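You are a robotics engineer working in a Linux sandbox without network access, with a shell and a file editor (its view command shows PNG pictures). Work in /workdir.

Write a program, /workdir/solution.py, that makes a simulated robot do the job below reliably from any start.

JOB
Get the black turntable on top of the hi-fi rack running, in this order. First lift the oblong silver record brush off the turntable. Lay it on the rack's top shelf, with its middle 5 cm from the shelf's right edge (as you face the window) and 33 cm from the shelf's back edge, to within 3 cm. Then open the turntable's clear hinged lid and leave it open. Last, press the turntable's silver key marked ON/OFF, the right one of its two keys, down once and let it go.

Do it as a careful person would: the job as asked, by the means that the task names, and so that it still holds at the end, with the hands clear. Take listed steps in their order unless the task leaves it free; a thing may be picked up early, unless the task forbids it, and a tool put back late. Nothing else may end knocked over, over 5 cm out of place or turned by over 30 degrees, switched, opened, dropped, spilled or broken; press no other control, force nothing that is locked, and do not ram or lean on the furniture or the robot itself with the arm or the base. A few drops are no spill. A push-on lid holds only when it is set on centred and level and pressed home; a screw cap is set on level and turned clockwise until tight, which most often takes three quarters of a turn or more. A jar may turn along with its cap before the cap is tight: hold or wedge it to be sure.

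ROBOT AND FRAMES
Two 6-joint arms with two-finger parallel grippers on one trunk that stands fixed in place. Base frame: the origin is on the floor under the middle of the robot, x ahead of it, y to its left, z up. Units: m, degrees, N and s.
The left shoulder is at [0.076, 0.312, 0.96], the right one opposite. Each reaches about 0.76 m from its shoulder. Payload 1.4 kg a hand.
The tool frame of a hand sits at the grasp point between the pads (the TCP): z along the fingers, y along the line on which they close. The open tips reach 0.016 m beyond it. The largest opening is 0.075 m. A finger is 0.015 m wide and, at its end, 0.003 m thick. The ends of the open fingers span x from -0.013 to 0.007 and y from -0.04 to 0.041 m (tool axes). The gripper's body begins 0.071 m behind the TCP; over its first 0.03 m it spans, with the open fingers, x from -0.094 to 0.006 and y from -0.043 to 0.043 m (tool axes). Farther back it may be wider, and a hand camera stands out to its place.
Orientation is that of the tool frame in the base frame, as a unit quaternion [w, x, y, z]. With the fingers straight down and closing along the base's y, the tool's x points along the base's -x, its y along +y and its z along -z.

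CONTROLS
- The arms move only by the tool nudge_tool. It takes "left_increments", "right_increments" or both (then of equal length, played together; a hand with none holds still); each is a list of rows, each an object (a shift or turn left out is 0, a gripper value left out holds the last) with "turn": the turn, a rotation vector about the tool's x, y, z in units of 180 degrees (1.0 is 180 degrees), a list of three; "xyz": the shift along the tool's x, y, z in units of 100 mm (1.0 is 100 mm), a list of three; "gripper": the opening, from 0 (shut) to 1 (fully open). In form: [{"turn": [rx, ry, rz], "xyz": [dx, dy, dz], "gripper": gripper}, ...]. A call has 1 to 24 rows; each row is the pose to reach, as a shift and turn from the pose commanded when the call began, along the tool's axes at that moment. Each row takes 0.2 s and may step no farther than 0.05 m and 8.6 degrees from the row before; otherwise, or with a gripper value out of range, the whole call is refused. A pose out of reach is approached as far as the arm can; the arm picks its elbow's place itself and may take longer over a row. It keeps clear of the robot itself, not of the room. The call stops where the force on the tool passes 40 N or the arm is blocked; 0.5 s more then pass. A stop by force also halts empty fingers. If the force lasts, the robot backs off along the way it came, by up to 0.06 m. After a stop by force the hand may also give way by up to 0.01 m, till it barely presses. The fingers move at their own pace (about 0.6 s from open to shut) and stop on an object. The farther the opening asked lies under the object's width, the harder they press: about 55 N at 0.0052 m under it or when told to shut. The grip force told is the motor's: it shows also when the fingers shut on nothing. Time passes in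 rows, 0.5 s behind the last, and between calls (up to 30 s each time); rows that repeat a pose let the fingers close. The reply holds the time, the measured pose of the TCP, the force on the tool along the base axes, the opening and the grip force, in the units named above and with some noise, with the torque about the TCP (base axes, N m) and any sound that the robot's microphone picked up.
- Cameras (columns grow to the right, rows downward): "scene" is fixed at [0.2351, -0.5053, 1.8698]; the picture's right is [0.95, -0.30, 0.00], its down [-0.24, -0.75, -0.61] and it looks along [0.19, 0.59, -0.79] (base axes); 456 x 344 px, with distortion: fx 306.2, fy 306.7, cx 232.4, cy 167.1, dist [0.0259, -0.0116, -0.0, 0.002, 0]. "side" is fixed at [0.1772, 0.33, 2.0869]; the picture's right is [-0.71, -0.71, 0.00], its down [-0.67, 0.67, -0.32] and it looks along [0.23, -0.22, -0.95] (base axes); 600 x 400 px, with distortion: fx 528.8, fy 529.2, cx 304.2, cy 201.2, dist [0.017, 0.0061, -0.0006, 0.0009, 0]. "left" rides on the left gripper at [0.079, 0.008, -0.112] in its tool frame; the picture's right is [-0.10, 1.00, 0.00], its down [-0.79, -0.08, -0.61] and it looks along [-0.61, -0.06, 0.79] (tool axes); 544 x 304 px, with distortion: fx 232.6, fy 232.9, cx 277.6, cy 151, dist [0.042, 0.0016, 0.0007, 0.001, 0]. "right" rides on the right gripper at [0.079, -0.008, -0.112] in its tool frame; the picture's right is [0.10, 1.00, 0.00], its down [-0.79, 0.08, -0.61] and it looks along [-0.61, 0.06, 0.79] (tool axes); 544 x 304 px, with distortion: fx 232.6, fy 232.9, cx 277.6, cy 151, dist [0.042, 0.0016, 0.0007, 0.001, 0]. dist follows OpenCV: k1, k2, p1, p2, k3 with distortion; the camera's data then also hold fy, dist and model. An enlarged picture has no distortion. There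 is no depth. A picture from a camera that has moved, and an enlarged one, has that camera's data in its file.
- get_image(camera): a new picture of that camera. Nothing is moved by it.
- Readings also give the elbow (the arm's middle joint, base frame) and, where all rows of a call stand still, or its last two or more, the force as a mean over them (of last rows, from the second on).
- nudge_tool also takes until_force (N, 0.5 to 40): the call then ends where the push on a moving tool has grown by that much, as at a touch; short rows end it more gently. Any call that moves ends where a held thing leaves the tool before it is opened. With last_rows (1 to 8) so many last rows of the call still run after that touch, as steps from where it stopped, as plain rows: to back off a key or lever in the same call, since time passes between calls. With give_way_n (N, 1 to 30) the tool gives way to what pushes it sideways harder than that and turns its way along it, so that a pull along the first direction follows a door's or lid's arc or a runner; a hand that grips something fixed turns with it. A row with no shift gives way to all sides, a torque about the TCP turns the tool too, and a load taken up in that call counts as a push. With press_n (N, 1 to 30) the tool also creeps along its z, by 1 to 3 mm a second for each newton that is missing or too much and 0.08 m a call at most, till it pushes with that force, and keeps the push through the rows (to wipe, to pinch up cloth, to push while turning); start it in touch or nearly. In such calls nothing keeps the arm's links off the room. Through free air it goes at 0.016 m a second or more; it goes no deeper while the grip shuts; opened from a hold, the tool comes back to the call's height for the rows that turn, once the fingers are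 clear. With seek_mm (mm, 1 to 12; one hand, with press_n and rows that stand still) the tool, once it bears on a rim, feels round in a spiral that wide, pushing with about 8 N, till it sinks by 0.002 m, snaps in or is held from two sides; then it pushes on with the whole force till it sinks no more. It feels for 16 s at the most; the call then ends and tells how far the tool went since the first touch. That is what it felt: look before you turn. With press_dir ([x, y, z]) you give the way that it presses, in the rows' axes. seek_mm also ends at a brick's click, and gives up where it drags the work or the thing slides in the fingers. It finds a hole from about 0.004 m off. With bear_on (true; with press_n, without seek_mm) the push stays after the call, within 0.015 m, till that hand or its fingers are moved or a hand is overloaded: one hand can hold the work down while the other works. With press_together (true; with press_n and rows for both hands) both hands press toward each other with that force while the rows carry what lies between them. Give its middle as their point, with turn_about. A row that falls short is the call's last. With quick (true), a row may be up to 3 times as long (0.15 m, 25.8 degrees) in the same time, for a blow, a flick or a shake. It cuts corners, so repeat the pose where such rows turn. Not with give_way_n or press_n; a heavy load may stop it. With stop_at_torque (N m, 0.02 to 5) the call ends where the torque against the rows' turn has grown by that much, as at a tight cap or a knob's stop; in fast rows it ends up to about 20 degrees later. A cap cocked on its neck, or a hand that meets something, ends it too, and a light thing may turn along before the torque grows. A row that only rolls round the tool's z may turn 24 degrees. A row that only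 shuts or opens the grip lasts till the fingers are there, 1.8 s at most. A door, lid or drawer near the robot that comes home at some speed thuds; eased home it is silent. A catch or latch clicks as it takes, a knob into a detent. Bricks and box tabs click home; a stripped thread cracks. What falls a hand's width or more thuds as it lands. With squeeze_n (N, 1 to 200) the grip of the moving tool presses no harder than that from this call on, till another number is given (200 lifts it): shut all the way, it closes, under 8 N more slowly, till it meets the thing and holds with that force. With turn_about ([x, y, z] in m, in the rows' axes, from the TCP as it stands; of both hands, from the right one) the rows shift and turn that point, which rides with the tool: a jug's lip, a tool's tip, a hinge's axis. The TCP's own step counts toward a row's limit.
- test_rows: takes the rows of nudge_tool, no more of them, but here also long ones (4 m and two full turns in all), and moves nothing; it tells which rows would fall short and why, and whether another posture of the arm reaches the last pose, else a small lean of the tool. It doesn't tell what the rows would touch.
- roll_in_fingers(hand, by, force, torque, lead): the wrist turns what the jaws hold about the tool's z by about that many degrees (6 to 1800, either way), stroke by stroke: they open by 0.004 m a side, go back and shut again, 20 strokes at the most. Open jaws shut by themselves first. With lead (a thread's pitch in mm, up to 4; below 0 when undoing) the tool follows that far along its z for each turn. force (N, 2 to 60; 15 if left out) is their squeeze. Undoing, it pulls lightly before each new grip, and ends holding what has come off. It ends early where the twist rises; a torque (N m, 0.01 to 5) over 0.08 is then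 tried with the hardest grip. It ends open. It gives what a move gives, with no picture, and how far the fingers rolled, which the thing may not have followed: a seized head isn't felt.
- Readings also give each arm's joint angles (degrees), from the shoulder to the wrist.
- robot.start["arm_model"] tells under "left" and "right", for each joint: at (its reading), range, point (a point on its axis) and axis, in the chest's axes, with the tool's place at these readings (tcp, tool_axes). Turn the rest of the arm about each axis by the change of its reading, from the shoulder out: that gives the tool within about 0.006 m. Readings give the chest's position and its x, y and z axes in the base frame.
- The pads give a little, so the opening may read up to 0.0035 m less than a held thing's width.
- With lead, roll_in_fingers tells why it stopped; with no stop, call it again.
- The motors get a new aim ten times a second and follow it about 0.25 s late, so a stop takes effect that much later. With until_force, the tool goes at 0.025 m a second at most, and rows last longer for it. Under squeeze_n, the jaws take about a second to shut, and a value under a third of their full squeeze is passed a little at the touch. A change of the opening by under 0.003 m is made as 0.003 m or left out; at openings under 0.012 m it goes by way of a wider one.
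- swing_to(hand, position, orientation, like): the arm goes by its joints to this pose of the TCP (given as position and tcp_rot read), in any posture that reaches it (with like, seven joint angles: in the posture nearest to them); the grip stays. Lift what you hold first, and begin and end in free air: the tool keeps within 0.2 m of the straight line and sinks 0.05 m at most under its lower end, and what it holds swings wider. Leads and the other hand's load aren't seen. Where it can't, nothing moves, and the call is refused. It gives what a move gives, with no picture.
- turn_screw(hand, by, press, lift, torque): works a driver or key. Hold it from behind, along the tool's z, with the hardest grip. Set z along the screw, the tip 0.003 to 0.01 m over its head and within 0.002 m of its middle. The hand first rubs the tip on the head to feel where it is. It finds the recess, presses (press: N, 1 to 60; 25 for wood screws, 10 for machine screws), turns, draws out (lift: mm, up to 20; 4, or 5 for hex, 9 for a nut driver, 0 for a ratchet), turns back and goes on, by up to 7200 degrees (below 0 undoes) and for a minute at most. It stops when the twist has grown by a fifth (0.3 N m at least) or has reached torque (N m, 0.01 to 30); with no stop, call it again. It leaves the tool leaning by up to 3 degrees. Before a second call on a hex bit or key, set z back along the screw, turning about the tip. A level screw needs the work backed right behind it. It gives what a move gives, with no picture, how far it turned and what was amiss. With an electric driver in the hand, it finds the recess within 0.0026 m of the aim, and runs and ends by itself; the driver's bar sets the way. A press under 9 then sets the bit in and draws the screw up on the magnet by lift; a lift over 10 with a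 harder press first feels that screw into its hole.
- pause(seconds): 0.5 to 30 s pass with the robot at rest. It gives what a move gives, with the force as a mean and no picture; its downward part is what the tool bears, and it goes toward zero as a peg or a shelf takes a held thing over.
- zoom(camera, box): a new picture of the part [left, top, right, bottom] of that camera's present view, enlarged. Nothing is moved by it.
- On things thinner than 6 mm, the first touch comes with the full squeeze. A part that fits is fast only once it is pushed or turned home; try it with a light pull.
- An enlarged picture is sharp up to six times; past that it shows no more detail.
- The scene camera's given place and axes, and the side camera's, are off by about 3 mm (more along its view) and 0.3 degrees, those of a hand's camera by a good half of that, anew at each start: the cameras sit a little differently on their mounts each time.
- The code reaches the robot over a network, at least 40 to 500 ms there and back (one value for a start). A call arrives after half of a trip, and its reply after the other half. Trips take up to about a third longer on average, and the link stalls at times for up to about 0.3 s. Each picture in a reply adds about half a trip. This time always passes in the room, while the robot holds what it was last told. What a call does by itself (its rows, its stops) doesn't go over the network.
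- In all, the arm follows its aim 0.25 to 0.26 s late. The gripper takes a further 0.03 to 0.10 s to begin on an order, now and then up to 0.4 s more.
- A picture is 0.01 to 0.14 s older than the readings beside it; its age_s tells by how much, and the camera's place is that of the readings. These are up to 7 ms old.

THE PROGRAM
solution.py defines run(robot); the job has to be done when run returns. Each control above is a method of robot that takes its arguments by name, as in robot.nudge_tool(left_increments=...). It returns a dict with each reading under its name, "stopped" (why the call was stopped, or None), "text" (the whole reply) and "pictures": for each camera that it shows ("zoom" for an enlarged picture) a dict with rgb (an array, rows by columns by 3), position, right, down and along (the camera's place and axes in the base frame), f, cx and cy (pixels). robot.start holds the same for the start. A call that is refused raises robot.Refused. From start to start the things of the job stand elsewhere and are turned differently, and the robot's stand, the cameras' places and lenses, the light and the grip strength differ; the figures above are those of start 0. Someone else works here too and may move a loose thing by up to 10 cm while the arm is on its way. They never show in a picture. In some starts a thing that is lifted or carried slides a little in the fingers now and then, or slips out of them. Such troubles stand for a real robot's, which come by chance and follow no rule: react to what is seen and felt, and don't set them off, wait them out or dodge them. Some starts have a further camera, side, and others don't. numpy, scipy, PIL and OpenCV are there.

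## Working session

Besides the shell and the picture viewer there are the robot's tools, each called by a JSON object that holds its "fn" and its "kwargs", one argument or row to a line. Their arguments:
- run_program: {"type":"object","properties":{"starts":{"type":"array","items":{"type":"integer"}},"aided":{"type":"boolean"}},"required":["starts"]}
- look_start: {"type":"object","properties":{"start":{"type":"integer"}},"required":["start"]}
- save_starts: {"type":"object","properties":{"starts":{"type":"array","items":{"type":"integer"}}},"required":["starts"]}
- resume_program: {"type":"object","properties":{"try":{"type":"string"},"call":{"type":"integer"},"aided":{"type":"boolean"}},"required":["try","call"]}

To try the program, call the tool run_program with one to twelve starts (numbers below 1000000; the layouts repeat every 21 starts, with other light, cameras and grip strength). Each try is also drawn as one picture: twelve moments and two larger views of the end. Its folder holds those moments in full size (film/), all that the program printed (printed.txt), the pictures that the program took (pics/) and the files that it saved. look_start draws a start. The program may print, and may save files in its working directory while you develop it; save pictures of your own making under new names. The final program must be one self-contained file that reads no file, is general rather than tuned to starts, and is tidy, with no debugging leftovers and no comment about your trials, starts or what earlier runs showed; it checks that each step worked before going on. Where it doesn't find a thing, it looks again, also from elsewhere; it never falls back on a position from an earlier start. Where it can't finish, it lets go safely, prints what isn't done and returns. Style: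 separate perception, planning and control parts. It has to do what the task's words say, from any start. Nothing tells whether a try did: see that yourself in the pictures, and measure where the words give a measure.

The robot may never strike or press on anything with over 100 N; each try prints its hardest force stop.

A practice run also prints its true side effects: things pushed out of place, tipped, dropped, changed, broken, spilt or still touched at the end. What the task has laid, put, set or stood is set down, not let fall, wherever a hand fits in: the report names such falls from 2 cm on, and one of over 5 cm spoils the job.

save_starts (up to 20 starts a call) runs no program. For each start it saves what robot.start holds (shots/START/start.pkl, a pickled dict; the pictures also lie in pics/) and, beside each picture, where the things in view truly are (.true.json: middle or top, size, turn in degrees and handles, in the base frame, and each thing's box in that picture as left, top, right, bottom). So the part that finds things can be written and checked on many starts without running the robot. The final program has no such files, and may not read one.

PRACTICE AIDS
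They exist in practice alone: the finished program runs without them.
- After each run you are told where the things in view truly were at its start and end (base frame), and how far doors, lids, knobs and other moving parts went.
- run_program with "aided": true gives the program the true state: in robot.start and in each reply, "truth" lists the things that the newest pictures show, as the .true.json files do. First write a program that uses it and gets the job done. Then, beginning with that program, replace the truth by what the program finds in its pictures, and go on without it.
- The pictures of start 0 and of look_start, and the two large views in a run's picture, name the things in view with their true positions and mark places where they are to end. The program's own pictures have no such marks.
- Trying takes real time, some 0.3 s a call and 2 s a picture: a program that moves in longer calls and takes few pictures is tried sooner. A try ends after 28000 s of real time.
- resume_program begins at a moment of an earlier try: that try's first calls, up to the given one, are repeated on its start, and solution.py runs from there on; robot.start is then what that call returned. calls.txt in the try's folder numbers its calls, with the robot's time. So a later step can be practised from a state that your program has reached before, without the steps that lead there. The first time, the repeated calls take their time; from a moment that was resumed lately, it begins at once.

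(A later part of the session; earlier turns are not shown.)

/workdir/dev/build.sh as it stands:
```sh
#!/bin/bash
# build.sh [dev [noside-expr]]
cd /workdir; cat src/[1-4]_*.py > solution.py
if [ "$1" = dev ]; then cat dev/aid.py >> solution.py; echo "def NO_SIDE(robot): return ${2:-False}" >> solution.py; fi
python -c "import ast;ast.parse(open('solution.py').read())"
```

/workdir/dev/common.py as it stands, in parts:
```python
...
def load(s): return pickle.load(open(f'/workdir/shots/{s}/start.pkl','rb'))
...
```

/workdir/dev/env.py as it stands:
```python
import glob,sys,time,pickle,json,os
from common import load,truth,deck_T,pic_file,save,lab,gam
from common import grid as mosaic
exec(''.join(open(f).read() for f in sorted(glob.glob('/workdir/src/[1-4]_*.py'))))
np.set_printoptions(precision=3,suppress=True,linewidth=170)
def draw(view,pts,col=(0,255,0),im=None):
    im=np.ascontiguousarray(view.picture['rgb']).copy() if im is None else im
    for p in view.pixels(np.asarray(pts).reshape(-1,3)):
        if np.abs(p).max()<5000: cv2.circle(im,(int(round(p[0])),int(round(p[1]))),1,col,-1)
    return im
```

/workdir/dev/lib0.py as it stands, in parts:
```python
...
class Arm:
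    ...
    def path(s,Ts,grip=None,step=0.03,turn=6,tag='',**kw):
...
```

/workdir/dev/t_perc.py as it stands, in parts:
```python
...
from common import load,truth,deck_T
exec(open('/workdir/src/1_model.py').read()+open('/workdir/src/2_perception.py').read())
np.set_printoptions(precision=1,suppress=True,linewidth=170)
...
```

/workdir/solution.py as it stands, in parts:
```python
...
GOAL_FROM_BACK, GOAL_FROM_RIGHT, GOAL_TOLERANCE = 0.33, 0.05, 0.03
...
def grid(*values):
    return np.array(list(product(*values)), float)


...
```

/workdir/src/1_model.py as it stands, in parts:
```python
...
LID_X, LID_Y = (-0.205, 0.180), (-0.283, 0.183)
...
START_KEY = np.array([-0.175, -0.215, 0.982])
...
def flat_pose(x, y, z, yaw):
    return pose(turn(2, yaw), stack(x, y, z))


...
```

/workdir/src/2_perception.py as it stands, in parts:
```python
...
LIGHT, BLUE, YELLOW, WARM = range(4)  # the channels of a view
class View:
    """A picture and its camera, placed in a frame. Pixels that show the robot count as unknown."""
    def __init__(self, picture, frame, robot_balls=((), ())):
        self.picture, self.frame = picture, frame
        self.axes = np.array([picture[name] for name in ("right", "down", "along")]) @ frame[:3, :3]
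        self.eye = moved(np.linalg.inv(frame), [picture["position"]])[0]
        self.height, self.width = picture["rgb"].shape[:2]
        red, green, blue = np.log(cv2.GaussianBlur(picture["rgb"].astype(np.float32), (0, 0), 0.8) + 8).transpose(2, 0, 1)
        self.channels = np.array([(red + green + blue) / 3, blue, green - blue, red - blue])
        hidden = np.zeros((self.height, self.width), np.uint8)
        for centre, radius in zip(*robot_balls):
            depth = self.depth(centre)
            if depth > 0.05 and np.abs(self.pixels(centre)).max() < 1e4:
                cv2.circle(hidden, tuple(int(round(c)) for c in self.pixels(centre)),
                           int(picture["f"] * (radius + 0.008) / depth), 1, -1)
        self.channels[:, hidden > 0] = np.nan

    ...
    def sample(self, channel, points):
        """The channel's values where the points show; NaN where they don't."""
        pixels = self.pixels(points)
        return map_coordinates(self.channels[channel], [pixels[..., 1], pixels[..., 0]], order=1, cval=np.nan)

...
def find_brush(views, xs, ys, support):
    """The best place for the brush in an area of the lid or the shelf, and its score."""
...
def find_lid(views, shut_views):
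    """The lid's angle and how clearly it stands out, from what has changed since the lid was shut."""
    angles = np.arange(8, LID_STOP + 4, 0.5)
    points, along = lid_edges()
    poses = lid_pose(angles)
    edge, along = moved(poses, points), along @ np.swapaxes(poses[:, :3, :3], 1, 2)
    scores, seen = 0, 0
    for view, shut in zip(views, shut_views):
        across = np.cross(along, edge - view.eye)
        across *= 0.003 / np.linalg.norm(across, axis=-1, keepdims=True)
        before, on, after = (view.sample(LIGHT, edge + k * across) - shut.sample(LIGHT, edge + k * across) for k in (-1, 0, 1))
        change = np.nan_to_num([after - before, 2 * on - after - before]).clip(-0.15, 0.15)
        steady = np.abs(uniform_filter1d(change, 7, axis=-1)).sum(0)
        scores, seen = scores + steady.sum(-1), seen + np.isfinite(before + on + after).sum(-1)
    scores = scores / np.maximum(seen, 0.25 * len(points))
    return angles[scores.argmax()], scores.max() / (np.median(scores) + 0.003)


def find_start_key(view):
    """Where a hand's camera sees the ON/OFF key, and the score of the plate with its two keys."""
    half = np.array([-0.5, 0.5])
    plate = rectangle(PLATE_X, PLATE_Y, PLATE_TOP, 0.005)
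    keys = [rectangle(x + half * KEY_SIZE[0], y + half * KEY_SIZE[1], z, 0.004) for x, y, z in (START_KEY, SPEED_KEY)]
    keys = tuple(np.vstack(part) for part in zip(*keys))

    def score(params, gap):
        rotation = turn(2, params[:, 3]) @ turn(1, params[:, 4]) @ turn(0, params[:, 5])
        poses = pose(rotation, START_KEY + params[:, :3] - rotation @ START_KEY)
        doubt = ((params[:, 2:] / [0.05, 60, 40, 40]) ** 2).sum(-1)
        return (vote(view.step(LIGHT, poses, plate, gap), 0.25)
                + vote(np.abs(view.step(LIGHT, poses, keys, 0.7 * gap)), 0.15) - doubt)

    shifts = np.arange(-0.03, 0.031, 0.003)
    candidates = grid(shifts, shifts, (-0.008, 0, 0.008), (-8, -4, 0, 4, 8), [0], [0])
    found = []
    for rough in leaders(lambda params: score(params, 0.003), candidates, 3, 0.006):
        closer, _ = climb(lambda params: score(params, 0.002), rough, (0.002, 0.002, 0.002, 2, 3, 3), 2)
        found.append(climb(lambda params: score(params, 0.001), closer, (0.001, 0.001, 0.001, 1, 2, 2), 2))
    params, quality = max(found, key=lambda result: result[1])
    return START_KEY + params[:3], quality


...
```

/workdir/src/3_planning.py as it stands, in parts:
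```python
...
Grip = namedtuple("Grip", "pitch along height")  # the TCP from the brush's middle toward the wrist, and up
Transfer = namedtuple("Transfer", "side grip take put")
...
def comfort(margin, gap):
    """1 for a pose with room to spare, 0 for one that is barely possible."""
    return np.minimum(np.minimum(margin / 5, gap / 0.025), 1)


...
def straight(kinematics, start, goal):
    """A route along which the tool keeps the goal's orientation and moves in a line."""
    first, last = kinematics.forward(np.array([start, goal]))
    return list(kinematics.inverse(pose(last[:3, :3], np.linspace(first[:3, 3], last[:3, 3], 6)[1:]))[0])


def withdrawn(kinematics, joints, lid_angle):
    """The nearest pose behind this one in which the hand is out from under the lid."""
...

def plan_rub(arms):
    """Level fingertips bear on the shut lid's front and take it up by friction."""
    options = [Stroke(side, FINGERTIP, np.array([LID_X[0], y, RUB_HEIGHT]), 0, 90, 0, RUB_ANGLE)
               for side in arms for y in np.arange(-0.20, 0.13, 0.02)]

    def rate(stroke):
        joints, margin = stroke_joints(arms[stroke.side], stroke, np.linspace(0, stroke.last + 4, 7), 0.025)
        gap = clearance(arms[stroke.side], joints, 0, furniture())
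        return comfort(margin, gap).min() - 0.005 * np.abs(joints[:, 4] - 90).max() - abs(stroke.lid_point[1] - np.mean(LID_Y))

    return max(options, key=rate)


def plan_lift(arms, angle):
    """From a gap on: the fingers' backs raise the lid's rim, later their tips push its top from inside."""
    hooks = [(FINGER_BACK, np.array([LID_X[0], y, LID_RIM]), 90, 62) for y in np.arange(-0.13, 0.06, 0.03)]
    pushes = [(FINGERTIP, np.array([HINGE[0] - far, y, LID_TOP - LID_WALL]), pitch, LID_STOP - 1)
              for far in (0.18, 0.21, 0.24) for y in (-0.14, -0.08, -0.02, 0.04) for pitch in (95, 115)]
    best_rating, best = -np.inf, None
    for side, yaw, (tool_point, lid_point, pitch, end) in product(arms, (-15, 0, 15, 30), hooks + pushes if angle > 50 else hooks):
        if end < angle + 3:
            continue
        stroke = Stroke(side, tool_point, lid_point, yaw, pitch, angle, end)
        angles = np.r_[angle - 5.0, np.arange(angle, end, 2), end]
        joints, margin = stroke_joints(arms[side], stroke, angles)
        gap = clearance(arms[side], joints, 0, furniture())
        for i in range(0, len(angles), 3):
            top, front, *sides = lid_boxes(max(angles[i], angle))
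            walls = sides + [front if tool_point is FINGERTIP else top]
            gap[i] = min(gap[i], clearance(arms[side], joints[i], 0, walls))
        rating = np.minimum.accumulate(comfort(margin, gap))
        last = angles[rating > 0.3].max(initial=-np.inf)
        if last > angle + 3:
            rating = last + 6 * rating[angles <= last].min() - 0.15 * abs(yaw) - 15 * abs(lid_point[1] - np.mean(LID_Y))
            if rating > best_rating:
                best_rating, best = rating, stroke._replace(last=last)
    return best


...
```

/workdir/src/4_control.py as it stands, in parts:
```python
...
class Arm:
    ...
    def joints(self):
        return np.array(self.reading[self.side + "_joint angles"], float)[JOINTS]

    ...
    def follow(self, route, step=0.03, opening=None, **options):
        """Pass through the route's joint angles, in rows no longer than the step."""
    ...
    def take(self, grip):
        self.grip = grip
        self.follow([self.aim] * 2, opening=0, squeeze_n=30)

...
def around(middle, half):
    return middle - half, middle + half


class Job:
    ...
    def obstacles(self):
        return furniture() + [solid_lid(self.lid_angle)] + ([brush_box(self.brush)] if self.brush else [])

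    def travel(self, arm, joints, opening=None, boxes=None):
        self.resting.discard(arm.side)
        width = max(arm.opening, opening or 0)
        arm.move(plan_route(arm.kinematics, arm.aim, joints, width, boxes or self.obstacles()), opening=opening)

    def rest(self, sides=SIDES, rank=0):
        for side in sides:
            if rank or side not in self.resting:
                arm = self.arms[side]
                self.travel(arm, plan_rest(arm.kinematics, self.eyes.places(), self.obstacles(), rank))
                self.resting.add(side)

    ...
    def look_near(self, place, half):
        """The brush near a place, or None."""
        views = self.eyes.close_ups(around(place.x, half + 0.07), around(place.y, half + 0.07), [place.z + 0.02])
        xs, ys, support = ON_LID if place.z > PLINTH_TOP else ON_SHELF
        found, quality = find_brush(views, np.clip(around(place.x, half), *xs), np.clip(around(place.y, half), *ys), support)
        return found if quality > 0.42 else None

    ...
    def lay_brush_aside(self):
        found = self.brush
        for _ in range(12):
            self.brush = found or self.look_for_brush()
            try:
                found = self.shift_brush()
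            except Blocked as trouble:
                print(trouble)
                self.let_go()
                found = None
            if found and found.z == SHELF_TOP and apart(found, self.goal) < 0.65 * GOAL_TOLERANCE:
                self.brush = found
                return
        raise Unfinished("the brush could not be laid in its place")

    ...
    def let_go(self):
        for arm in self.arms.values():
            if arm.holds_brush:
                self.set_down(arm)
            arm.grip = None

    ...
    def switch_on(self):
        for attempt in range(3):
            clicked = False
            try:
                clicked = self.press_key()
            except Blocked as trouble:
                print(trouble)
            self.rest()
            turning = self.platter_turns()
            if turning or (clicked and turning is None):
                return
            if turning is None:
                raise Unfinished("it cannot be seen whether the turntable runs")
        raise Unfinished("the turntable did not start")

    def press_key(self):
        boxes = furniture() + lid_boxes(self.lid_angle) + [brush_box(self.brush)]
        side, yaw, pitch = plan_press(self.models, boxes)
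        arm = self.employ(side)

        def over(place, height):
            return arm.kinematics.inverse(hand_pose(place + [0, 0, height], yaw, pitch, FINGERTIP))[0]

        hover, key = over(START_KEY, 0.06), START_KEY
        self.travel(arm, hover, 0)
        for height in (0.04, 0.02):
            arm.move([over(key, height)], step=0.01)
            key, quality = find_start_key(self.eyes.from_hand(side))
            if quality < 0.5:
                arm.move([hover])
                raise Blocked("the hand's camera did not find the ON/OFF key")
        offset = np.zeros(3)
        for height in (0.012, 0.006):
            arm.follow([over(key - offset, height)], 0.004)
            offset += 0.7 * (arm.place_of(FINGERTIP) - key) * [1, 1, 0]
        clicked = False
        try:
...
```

```bash
cd /workdir; python dev/sum.py '019*' | cut -c1-700; awk 'length>120' src/*.py | wc -l; python -m pyflakes solution.py 2>&1 | head
```

```text
== 019_start100
   c7 see[-127 -102 1044]0 q0.76 b[-126 -102 1062][0 0] c8 see[-127 -103 1044]0 q0.76 b[-126 -102 1062][0 0] c9 see[181 -344 886]89 q0.41 b[-126 -102 1062][0 0] T(r p47 a0.032 h0.024 y16 >-0.114,-0.342,0.886,25) e[9,18,-5]q1.15 e[-7,-2,7]q1.43 e[-7,-2,6]q1.52  
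   HOOK far done 
   HOOK lay offset c34 see[-41 -109 1044]14 q0.63 b[-41 -108 1062][16 0] c35 see[-42 -108 1044]15 q0.75 b[-41 -108 1062][16 0] c36 see[182 -342 886]89 q0.40 b[-41 -108 1062][16 0] T(r p47 a0.02 h0.024 y23 >-0.071,-0.347,0.886,25) e[11,19,-8]q1.25 e[-14,-6,8]q1.65 e[-13,-5,8]q1.66  e[1,4,-2]q1.39 c64 see[-78 -344 886]24 q0.82 b[-77 -346 904][25 0] 
   HOOK done T(r p47 a0.02 h0.024 y32 >-0.121,-0.347,0.886,25) e[0,7,3]q1.22 e[3,1,-2]q1.44 e[3,1,-2]q1.57  e[7,8,4]q1.39 c89 see[-109 -341 886]25 q0.82 b[-110 -343 904][25 0] lid(18p 19.0 q4.7 t19.3) lid(15p 62.0 q4.1 t62.4) lid(9p 74.5 q4.2 t75.0) 
   HOOK lay offset T(r p43 a0.032 h0.024 y25 >-0.166,-0.342,0.886,25) e[3,9,-1]q1.26 e[-5,-4,2]q1.42 e[-5,-3,2]q1.42  e[5,5,-0]q1.28 c179 see[-166 -343 886]25 q0.81 b[-166 -344 904][25 0] 
   HOOK done c180 see[-165 -343 886]25 q0.81 b[-166 -344 904][25 0] T(r p47 a0.02 h0.024 y25 >-0.121,-0.347,0.886,25) e[4,11,-0]q1.27 e[-5,-2,0]q1.38 e[-4,-0,1]q1.54  e[9,8,-1]q1.35 c205 see[-117 -342 886]24 q0.82 b[-119 -345 904][25 0] key1.21 key1.19 click T T T c223 see[-117 -342 886]24 q0.82 b[-119 -345 904][25 0] END deck error [4 -13] -0.75 goal [-114 -342]  | b[-119 -345 904][25 0] lid 75.0
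== 019_start23
   c6 see[-12 -121 1044]0 q0.74 b[-12 -123 1062][0 0] c7 see[-11 -120 1044]0 q0.75 b[-12 -123 1062][0 0] c8 see[110 -352 886]0 q0.35 b[-12 -123 1062][0 0] T(l p58 a0.052 h0.038 y-7 >-0.13,-0.21,1.044,15) e[-7,-4,10]q1.31 e[6,-2,-1]q1.49 e[4,-2,-2]q1.48  
   HOOK far done 
   HOOK lay offset c31 see[86 -119 1044]-5 q0.59 b[87 -122 1062][-5 0] c32 see[85 -117 1044]-5 q0.62 b[87 -122 1062][-5 0] c33 see[114 -351 886]2 q0.35 b[87 -122 1062][-5 0] T(l p58 a0.052 h0.032 y-5 >-0.13,-0.21,1.044,0) e[28,-14,3]q1.15 c39 see[86 -119 1044]-5 q0.59 b[87 -122 1062][-5 0] c40 see[85 -118 1044]-4 q0.60 b[87 -122 1062][-5 0] c41 see[111 -352 886]2 q0.36 b[87 -122 1062][-5 0] T(l p60 a0.052 h0.038 y-3 >-0.13,-0.21,1.044,0) e[-2,-4,10]q1.11 e[0,-3,16]q1.42 e[2,-3,16]q1.40  e[4,-5,10]q1.22 c67 see[-124 -204 1044]-1 q0.73 b[-122 -207 1062][-2 0] T(r p51 a0.02 h0.024 y7 >-0.071,-0.348,0.886,25) e[-12,-18,-1]q1.25 e[4,-1,-4]q1.27 e[13,1,-3]q1.27  e[22,13,-9]q1.35 c94 see[-53 -336 8
   HOOK done T(r p47 a0.032 h0.024 y32 >-0.121,-0.348,0.886,20) e[13,-5,-14]q1.31 e[-3,3,4]q1.36 e[-3,3,4]q1.39  e[2,2,-12]q1.39 c117 see[-133 -343 886]18 q0.64 b[-131 -345 904][18 0] lid(19p 20.5 q3.2 t20.5) lid(14p 60.5 q3.3 t60.5) lid(5p 73.0 q3.8 t72.8) 
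   HOOK lay offset T(r p47 a0.032 h0.024 y18 >-0.166,-0.343,0.886,25) e[8,-10,-8]q1.42 e[1,5,-1]q1.36 e[1,5,-1]q1.41  e[15,8,-14]q1.35 c199 see[-166 -336 886]23 q0.64 b[-165 -338 904][22 0] 
   HOOK done c200 see[-166 -336 886]24 q0.64 b[-165 -338 904][22 0] T(r p47 a0.032 h0.024 y31 >-0.121,-0.348,0.886,15) e[13,-6,-14]q1.29 e[-8,-1,5]q1.42 e[-7,-0,5]q1.45  e[-6,0,-6]q1.43 c225 see[-130 -341 886]16 q0.70 b[-130 -343 904][14 0] key1.27 key1.28 click T T T c243 see[-130 -341 886]15 q0.70 b[-130 -343 904][14 0] END deck error [-2 2] -0.25 goal [-114 -343]  | b[-130 -343 904][14 0] lid 72.9
== 019_start33
   c6 see[-58 -129 1044]2 q0.69 b[-57 -128 1062][0 0] c7 see[-59 -131 1044]1 q0.75 b[-57 -128 1062][0 0] T(l p47 a0.032 h0.024 y1 >-0.114,-0.345,0.886,15) e[9,-3,4]q1.46 e[-1,-2,-1]q1.59 e[-1,-2,-1]q1.60  
   HOOK far done 
   HOOK lay offset c32 see[23 -134 1044]2 q0.71 b[23 -133 1062][2 0] c33 see[21 -134 1044]2 q0.74 b[23 -133 1062][2 0] T(l p47 a0.032 h0.024 y2 >-0.071,-0.350,0.886,15) e[9,-2,3]q1.46 e[0,-3,0]q1.54 e[0,-3,0]q1.63  e[3,-4,6]q1.55 c59 see[-71 -351 886]16 q0.81 b[-74 -350 904][15 0] 
   HOOK done T(r p43 a0.02 h0.024 y23 >-0.121,-0.350,0.886,25) e[7,8,4]q1.20 e[-1,-2,2]q1.48 e[-4,-3,4]q1.48  e[7,2,9]q1.35 c83 see[-121 -350 886]27 q0.81 b[-123 -347 904][26 0] lid(21p 20.5 q6.2 t20.5) lid(14p 61.5 q5.6 t61.0) lid(5p 72.0 q6.1 t71.6) 
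   HOOK lay offset T(r p47 a0.02 h0.024 y27 >-0.166,-0.345,0.886,25) e[13,14,2]q1.28 e[-10,-6,5]q1.36 e[-11,-7,6]q1.48  e[-4,-2,10]q1.35 c170 see[-173 -344 886]26 q0.81 b[-175 -342 904][26 0] 
   HOOK done c171 see[-173 -344 886]26 q0.81 b[-175 -342 904][26 0] T(r p47 a0.02 h0.024 y26 >-0.121,-0.350,0.886,20) e[6,9,8]q1.28 e[-2,-4,0]q1.39 e[-8,-6,2]q1.47  e[0,3,12]q1.38 c195 see[-123 -345 886]23 q0.82 b[-124 -343 904][22 0] key1.28 key1.28 click T T T c213 see[-122 -345 886]23 q0.82 b[-124 -343 904][22 0] END deck error [-4 4] -0.38 goal [-114 -345]  | b[-124 -343 904][22 0] lid 71.6
7
python3.13: No module named pyflakes
```

```bash
cd /workdir/dev && cat > t_keyfalse.py <<'EOF'
from env import *
pos=[];neg=[]
for d in sorted(glob.glob('/workdir/runs/01[4-9]*')+glob.glob('/workdir/runs/02*')):
    if not os.path.exists(d+'/log.pkl'): continue
    L=pickle.load(open(d+'/log.pkl','rb')); out=''
    for name,n,a,r,t in L:
        if name!='find_start_key': continue
        _,pic,frame,_=a[0]; k,q=find_start_key(View(pic,frame)); pos.append(q); out+=' | %s %.2f'%(((k-START_KEY)*1000).round().astype(int),q)
        for dx,dy in((0,0.055),(0,-0.055),(0.05,0),(-0.05,0)):
            sh=np.array([dx,dy,0])+(k-START_KEY)*[1,1,0]
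            k2,q2=find_start_key(View(pic,frame@flat_pose(*sh,0)))
            if np.linalg.norm((k2+sh-k)[:2])>0.01: neg.append(q2)
    print(os.path.basename(d),out,flush=True); del L
print(np.sort(pos)[:8].round(2),np.sort(neg)[::-1][:12].round(2),len(neg))
EOF
timeout 560 python t_keyfalse.py
```

```text
014_start2  | [ 10 -11   5] 1.24 | [  8 -12   5] 1.27
014_start3  | [ 5 -9  4] 1.11 | [  3 -11   3] 1.13
014_start5  | [-1  5 -6] 1.27 | [ 0  5 -6] 1.23
014_start8  | [10  3 -6] 1.18 | [ 8  4 -5] 1.20
015_start1  | [11 -3 -3] 1.27 | [10 -3 -3] 1.29
015_start16  | [ 6 -2 -4] 1.23 | [ 7 -1 -6] 1.24
015_start23  | [  5 -11   4] 1.29 | [  4 -12   4] 1.29
015_start29 
015_start4  | [ 8 -3 -1] 1.21 | [ 6 -2 -1] 1.25
015_start6  | [ 3 -3  2] 1.20 | [ 3 -4  2] 1.24
015_start7  | [5 5 3] 1.20 | [3 5 4] 1.15
015_start9  | [ 6 -8  2] 1.23 | [ 5 -8  2] 1.22
017_start10  | [-8 -4  4] 1.21 | [-8 -6  4] 1.10
017_start108  | [  1 -15   6] 1.28 | [  0 -16   5] 1.26
017_start11  | [ 8 -8 -1] 1.25 | [ 7 -7 -1] 1.27
017_start12  | [ 3 -6 -2] 1.25 | [ 2 -7 -2] 1.24
017_start29  | [ 2 -7 -4] 1.22 | [ 4 -4 -5] 1.20
017_start37  | [12  1 -3] 1.24 | [11  1 -3] 1.26
018_start100 
018_start13  | [ 6 -1 -2] 1.27 | [ 7 -1 -3] 1.28
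018_start20  | [ 4  2 -2] 1.23 | [ 3  1 -1] 1.19
019_start100  | [ 1 13 -5] 1.21 | [ 2 14 -6] 1.19
019_start23  | [  5 -11   4] 1.27 | [  4 -12   4] 1.29
019_start33  | [  9 -11  -1] 1.28 | [  9 -10  -2] 1.29
[1.1  1.11 1.13 1.15 1.18 1.19 1.19 1.2 ] [0.98 0.91 0.9  0.87 0.85 0.85 0.85 0.85 0.84 0.84 0.84 0.84] 141
```

```bash
cd /workdir && python - <<'EOF'
def sub(p,pairs):
    s=open(p).read()
    for a,b in pairs:
        assert s.count(a)==1,(p,a,s.count(a))
        s=s.replace(a,b)
    open(p,'w').write(s)
sub('src/2_perception.py',[
('''    shifts = np.arange(-0.03, 0.031, 0.003)
    candidates = grid(shifts, shifts, (-0.008, 0, 0.008), (-8, -4, 0, 4, 8), [0], [0])
''','''    shifts = np.linspace(-0.039, 0.039, 27)
    candidates = grid(shifts, shifts, (-0.008, 0, 0.008), (-8, -4, 0, 4, 8), [0], [0])
'''),
('''        red, green, blue = np.log(cv2.GaussianBlur(picture["rgb"].astype(np.float32), (0, 0), 0.8) + 8).transpose(2, 0, 1)
''','''        smooth = cv2.GaussianBlur(picture["rgb"].astype(np.float32), (0, 0), 0.8)
        red, green, blue = np.log(smooth + 8).transpose(2, 0, 1)
'''),
('''        before, on, after = (view.sample(LIGHT, edge + k * across) - shut.sample(LIGHT, edge + k * across) for k in (-1, 0, 1))
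''','''        lines = [edge + k * across for k in (-1, 0, 1)]
        before, on, after = (view.sample(LIGHT, line) - shut.sample(LIGHT, line) for line in lines)
'''),
])
sub('src/4_control.py',[
('''    def travel(self, arm, joints, opening=None, boxes=None):''','''    def travel(self, arm, joints, opening=None):'''),
('''width, boxes or self.obstacles())''','''width, self.obstacles())'''),
('''< 0.65 * GOAL_TOLERANCE''','''< 0.55 * GOAL_TOLERANCE'''),
('''clicked = self.press_key()''','''clicked = self.press_key(0.02 + 0.01 * attempt)'''),
('''    def press_key(self):
''','''    def press_key(self, look_height):
        """Find the key with the hand's camera and press ever harder till it clicks. Gives whether it did."""
'''),
('''        for height in (0.04, 0.02):''','''        for height in (look_height + 0.02, look_height):'''),
('''if quality < 0.5:''','''if quality < 0.9:'''),
('''            self.let_go()
            self.rest()
''','''            self.let_go()
            if self.goal:
                self.rest()
'''),
('''        found, quality = find_brush(views, np.clip(around(place.x, half), *xs), np.clip(around(place.y, half), *ys), support)
''','''        xs, ys = np.clip(around(place.x, half), *xs), np.clip(around(place.y, half), *ys)
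        found, quality = find_brush(views, xs, ys, support)
'''),
])
EOF
awk 'length>120{print FILENAME": "FNR": "$0}' src/*.py
dev/build.sh; python - <<'EOF'
import ast,re,collections
src=open('/workdir/solution.py').read(); t=ast.parse(src)
names=set()
for n in ast.walk(t):
    if isinstance(n,(ast.FunctionDef,ast.ClassDef)): names.add(n.name)
    if isinstance(n,ast.Name) and isinstance(n.ctx,ast.Store): names.add(n.id)
    if isinstance(n,ast.alias): names.add((n.asname or n.name))
    if isinstance(n,ast.Attribute) and isinstance(n.ctx,ast.Store): names.add(n.attr)
print([n for n in names if len(re.findall(r'\b'+n+r'\b',src))<2])
for f in ast.walk(t):
    if isinstance(f,ast.FunctionDef):
        loads={n.id for n in ast.walk(f) if isinstance(n,ast.Name) and isinstance(n.ctx,ast.Load)}
        stores={n.id for n in ast.walk(f) if isinstance(n,ast.Name) and isinstance(n.ctx,ast.Store)}|{a.arg for a in f.args.args}
        u=stores-loads-{'_','self'}
        if u: print(f.name,u)
EOF
```

```text
src/3_planning.py: 205:                 transfer = Transfer(side, Grip(*grips[g]), takes[take[side][:, g].argmax()], puts[put[side][:, g].argmax()])
src/3_planning.py: 281:         return comfort(margin, gap).min() - 0.005 * np.abs(joints[:, 4] - 90).max() - abs(stroke.lid_point[1] - np.mean(LID_Y))
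src/3_planning.py: 292:     for side, yaw, (tool_point, lid_point, pitch, end) in product(arms, (-15, 0, 15, 30), hooks + pushes if angle > 50 else hooks):
src/4_control.py: 411:             arm.follow([under] + straight(arm.kinematics, under, withdrawn(arm.kinematics, under, self.lid_angle)), 0.02)
['run']
```

```bash
cd /workdir && python - <<'EOF'
def sub(p,pairs):
    s=open(p).read()
    for a,b in pairs:
        assert s.count(a)==1,(p,a,s.count(a))
        s=s.replace(a,b)
    open(p,'w').write(s)
sub('src/3_planning.py',[
('''                transfer = Transfer(side, Grip(*grips[g]), takes[take[side][:, g].argmax()], puts[put[side][:, g].argmax()])
                options.append((0.9 * least[g] + 0.05 * (first[g] + second[g]) - effort[g], transfer))
''','''                places = takes[take[side][:, g].argmax()], puts[put[side][:, g].argmax()]
                rating = 0.9 * least[g] + 0.05 * (first[g] + second[g]) - effort[g]
                options.append((rating, Transfer(side, Grip(*grips[g]), *places)))
'''),
('''        return comfort(margin, gap).min() - 0.005 * np.abs(joints[:, 4] - 90).max() - abs(stroke.lid_point[1] - np.mean(LID_Y))
''','''        return comfort(margin, gap).min() - 0.005 * np.abs(joints[:, 4] - 90).max() - off_middle(stroke)
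'''),
('''0.15 * abs(yaw) - 15 * abs(lid_point[1] - np.mean(LID_Y))''','''0.15 * abs(yaw) - 15 * off_middle(stroke)'''),
('''def plan_rub(arms):''','''def off_middle(stroke):
    return abs(stroke.lid_point[1] - np.mean(LID_Y))


def plan_rub(arms):'''),
('''    best_rating, best = -np.inf, None
    for side, yaw, (tool_point, lid_point, pitch, end) in product(arms, (-15, 0, 15, 30), hooks + pushes if angle > 50 else hooks):
''','''    contacts = hooks + pushes if angle > 50 else hooks
    best_rating, best = -np.inf, None
    for side, yaw, (tool_point, lid_point, pitch, end) in product(arms, (-15, 0, 15, 30), contacts):
'''),
])
sub('src/4_control.py',[
('''            arm.follow([under] + straight(arm.kinematics, under, withdrawn(arm.kinematics, under, self.lid_angle)), 0.02)
''','''            outside = withdrawn(arm.kinematics, under, self.lid_angle)
            arm.follow([under] + straight(arm.kinematics, under, outside), 0.02)
'''),
])
EOF
awk 'length>120{print FILENAME": "FNR": "$0}' src/*.py
dev/build.sh dev "int(robot.start['pictures']['scene']['f']*10)%2"
cat > dev/brief.py <<'EOF'
# brief.py RUNGLOB : one line per run, with anything unusual
import sys,glob,re,os
for d in sorted(sum([glob.glob('/workdir/runs/'+g) for g in sys.argv[1:]],[])):
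    if not os.path.exists(d+'/trace.txt'): continue
    T=open(d+'/trace.txt').read(); L=T.splitlines()
    lids=' '.join('%s/%.1f'%(m[0],float(m[1])) for m in re.findall(r'find_lid \((\S+), ([\d.]+)',T))
    print(os.path.basename(d),'1cam' if 'NO SIDE' in T else '2cam','T%d'%T.count('PLAN Transfer'),'slid' if 'brush_slid True' in T else '','stops%d'%T.count('stopped in'),
      'b',' '.join(q for q in re.findall(r'SEE brush \[\S+ \S+ 1044\] \S+ q(\S+)',T)),'s',re.findall(r'SEE brush \[\S+ \S+ 886\] \S+ q(\S+)',T)[-1:],
      'e',' '.join(re.findall(r'find_brush_end \S+ q(\S+)',T)),'lid',lids,'key',' '.join(k[:4] for k in re.findall(r'find_start_key.*?\]\), (\S+)',T)),'Fmax',max(max(abs(int(x)) for x in m.split()) for m in re.findall(r'F \[(.*?)\]',T)),L[-1][20:])
EOF
```

```text
(no output)
```

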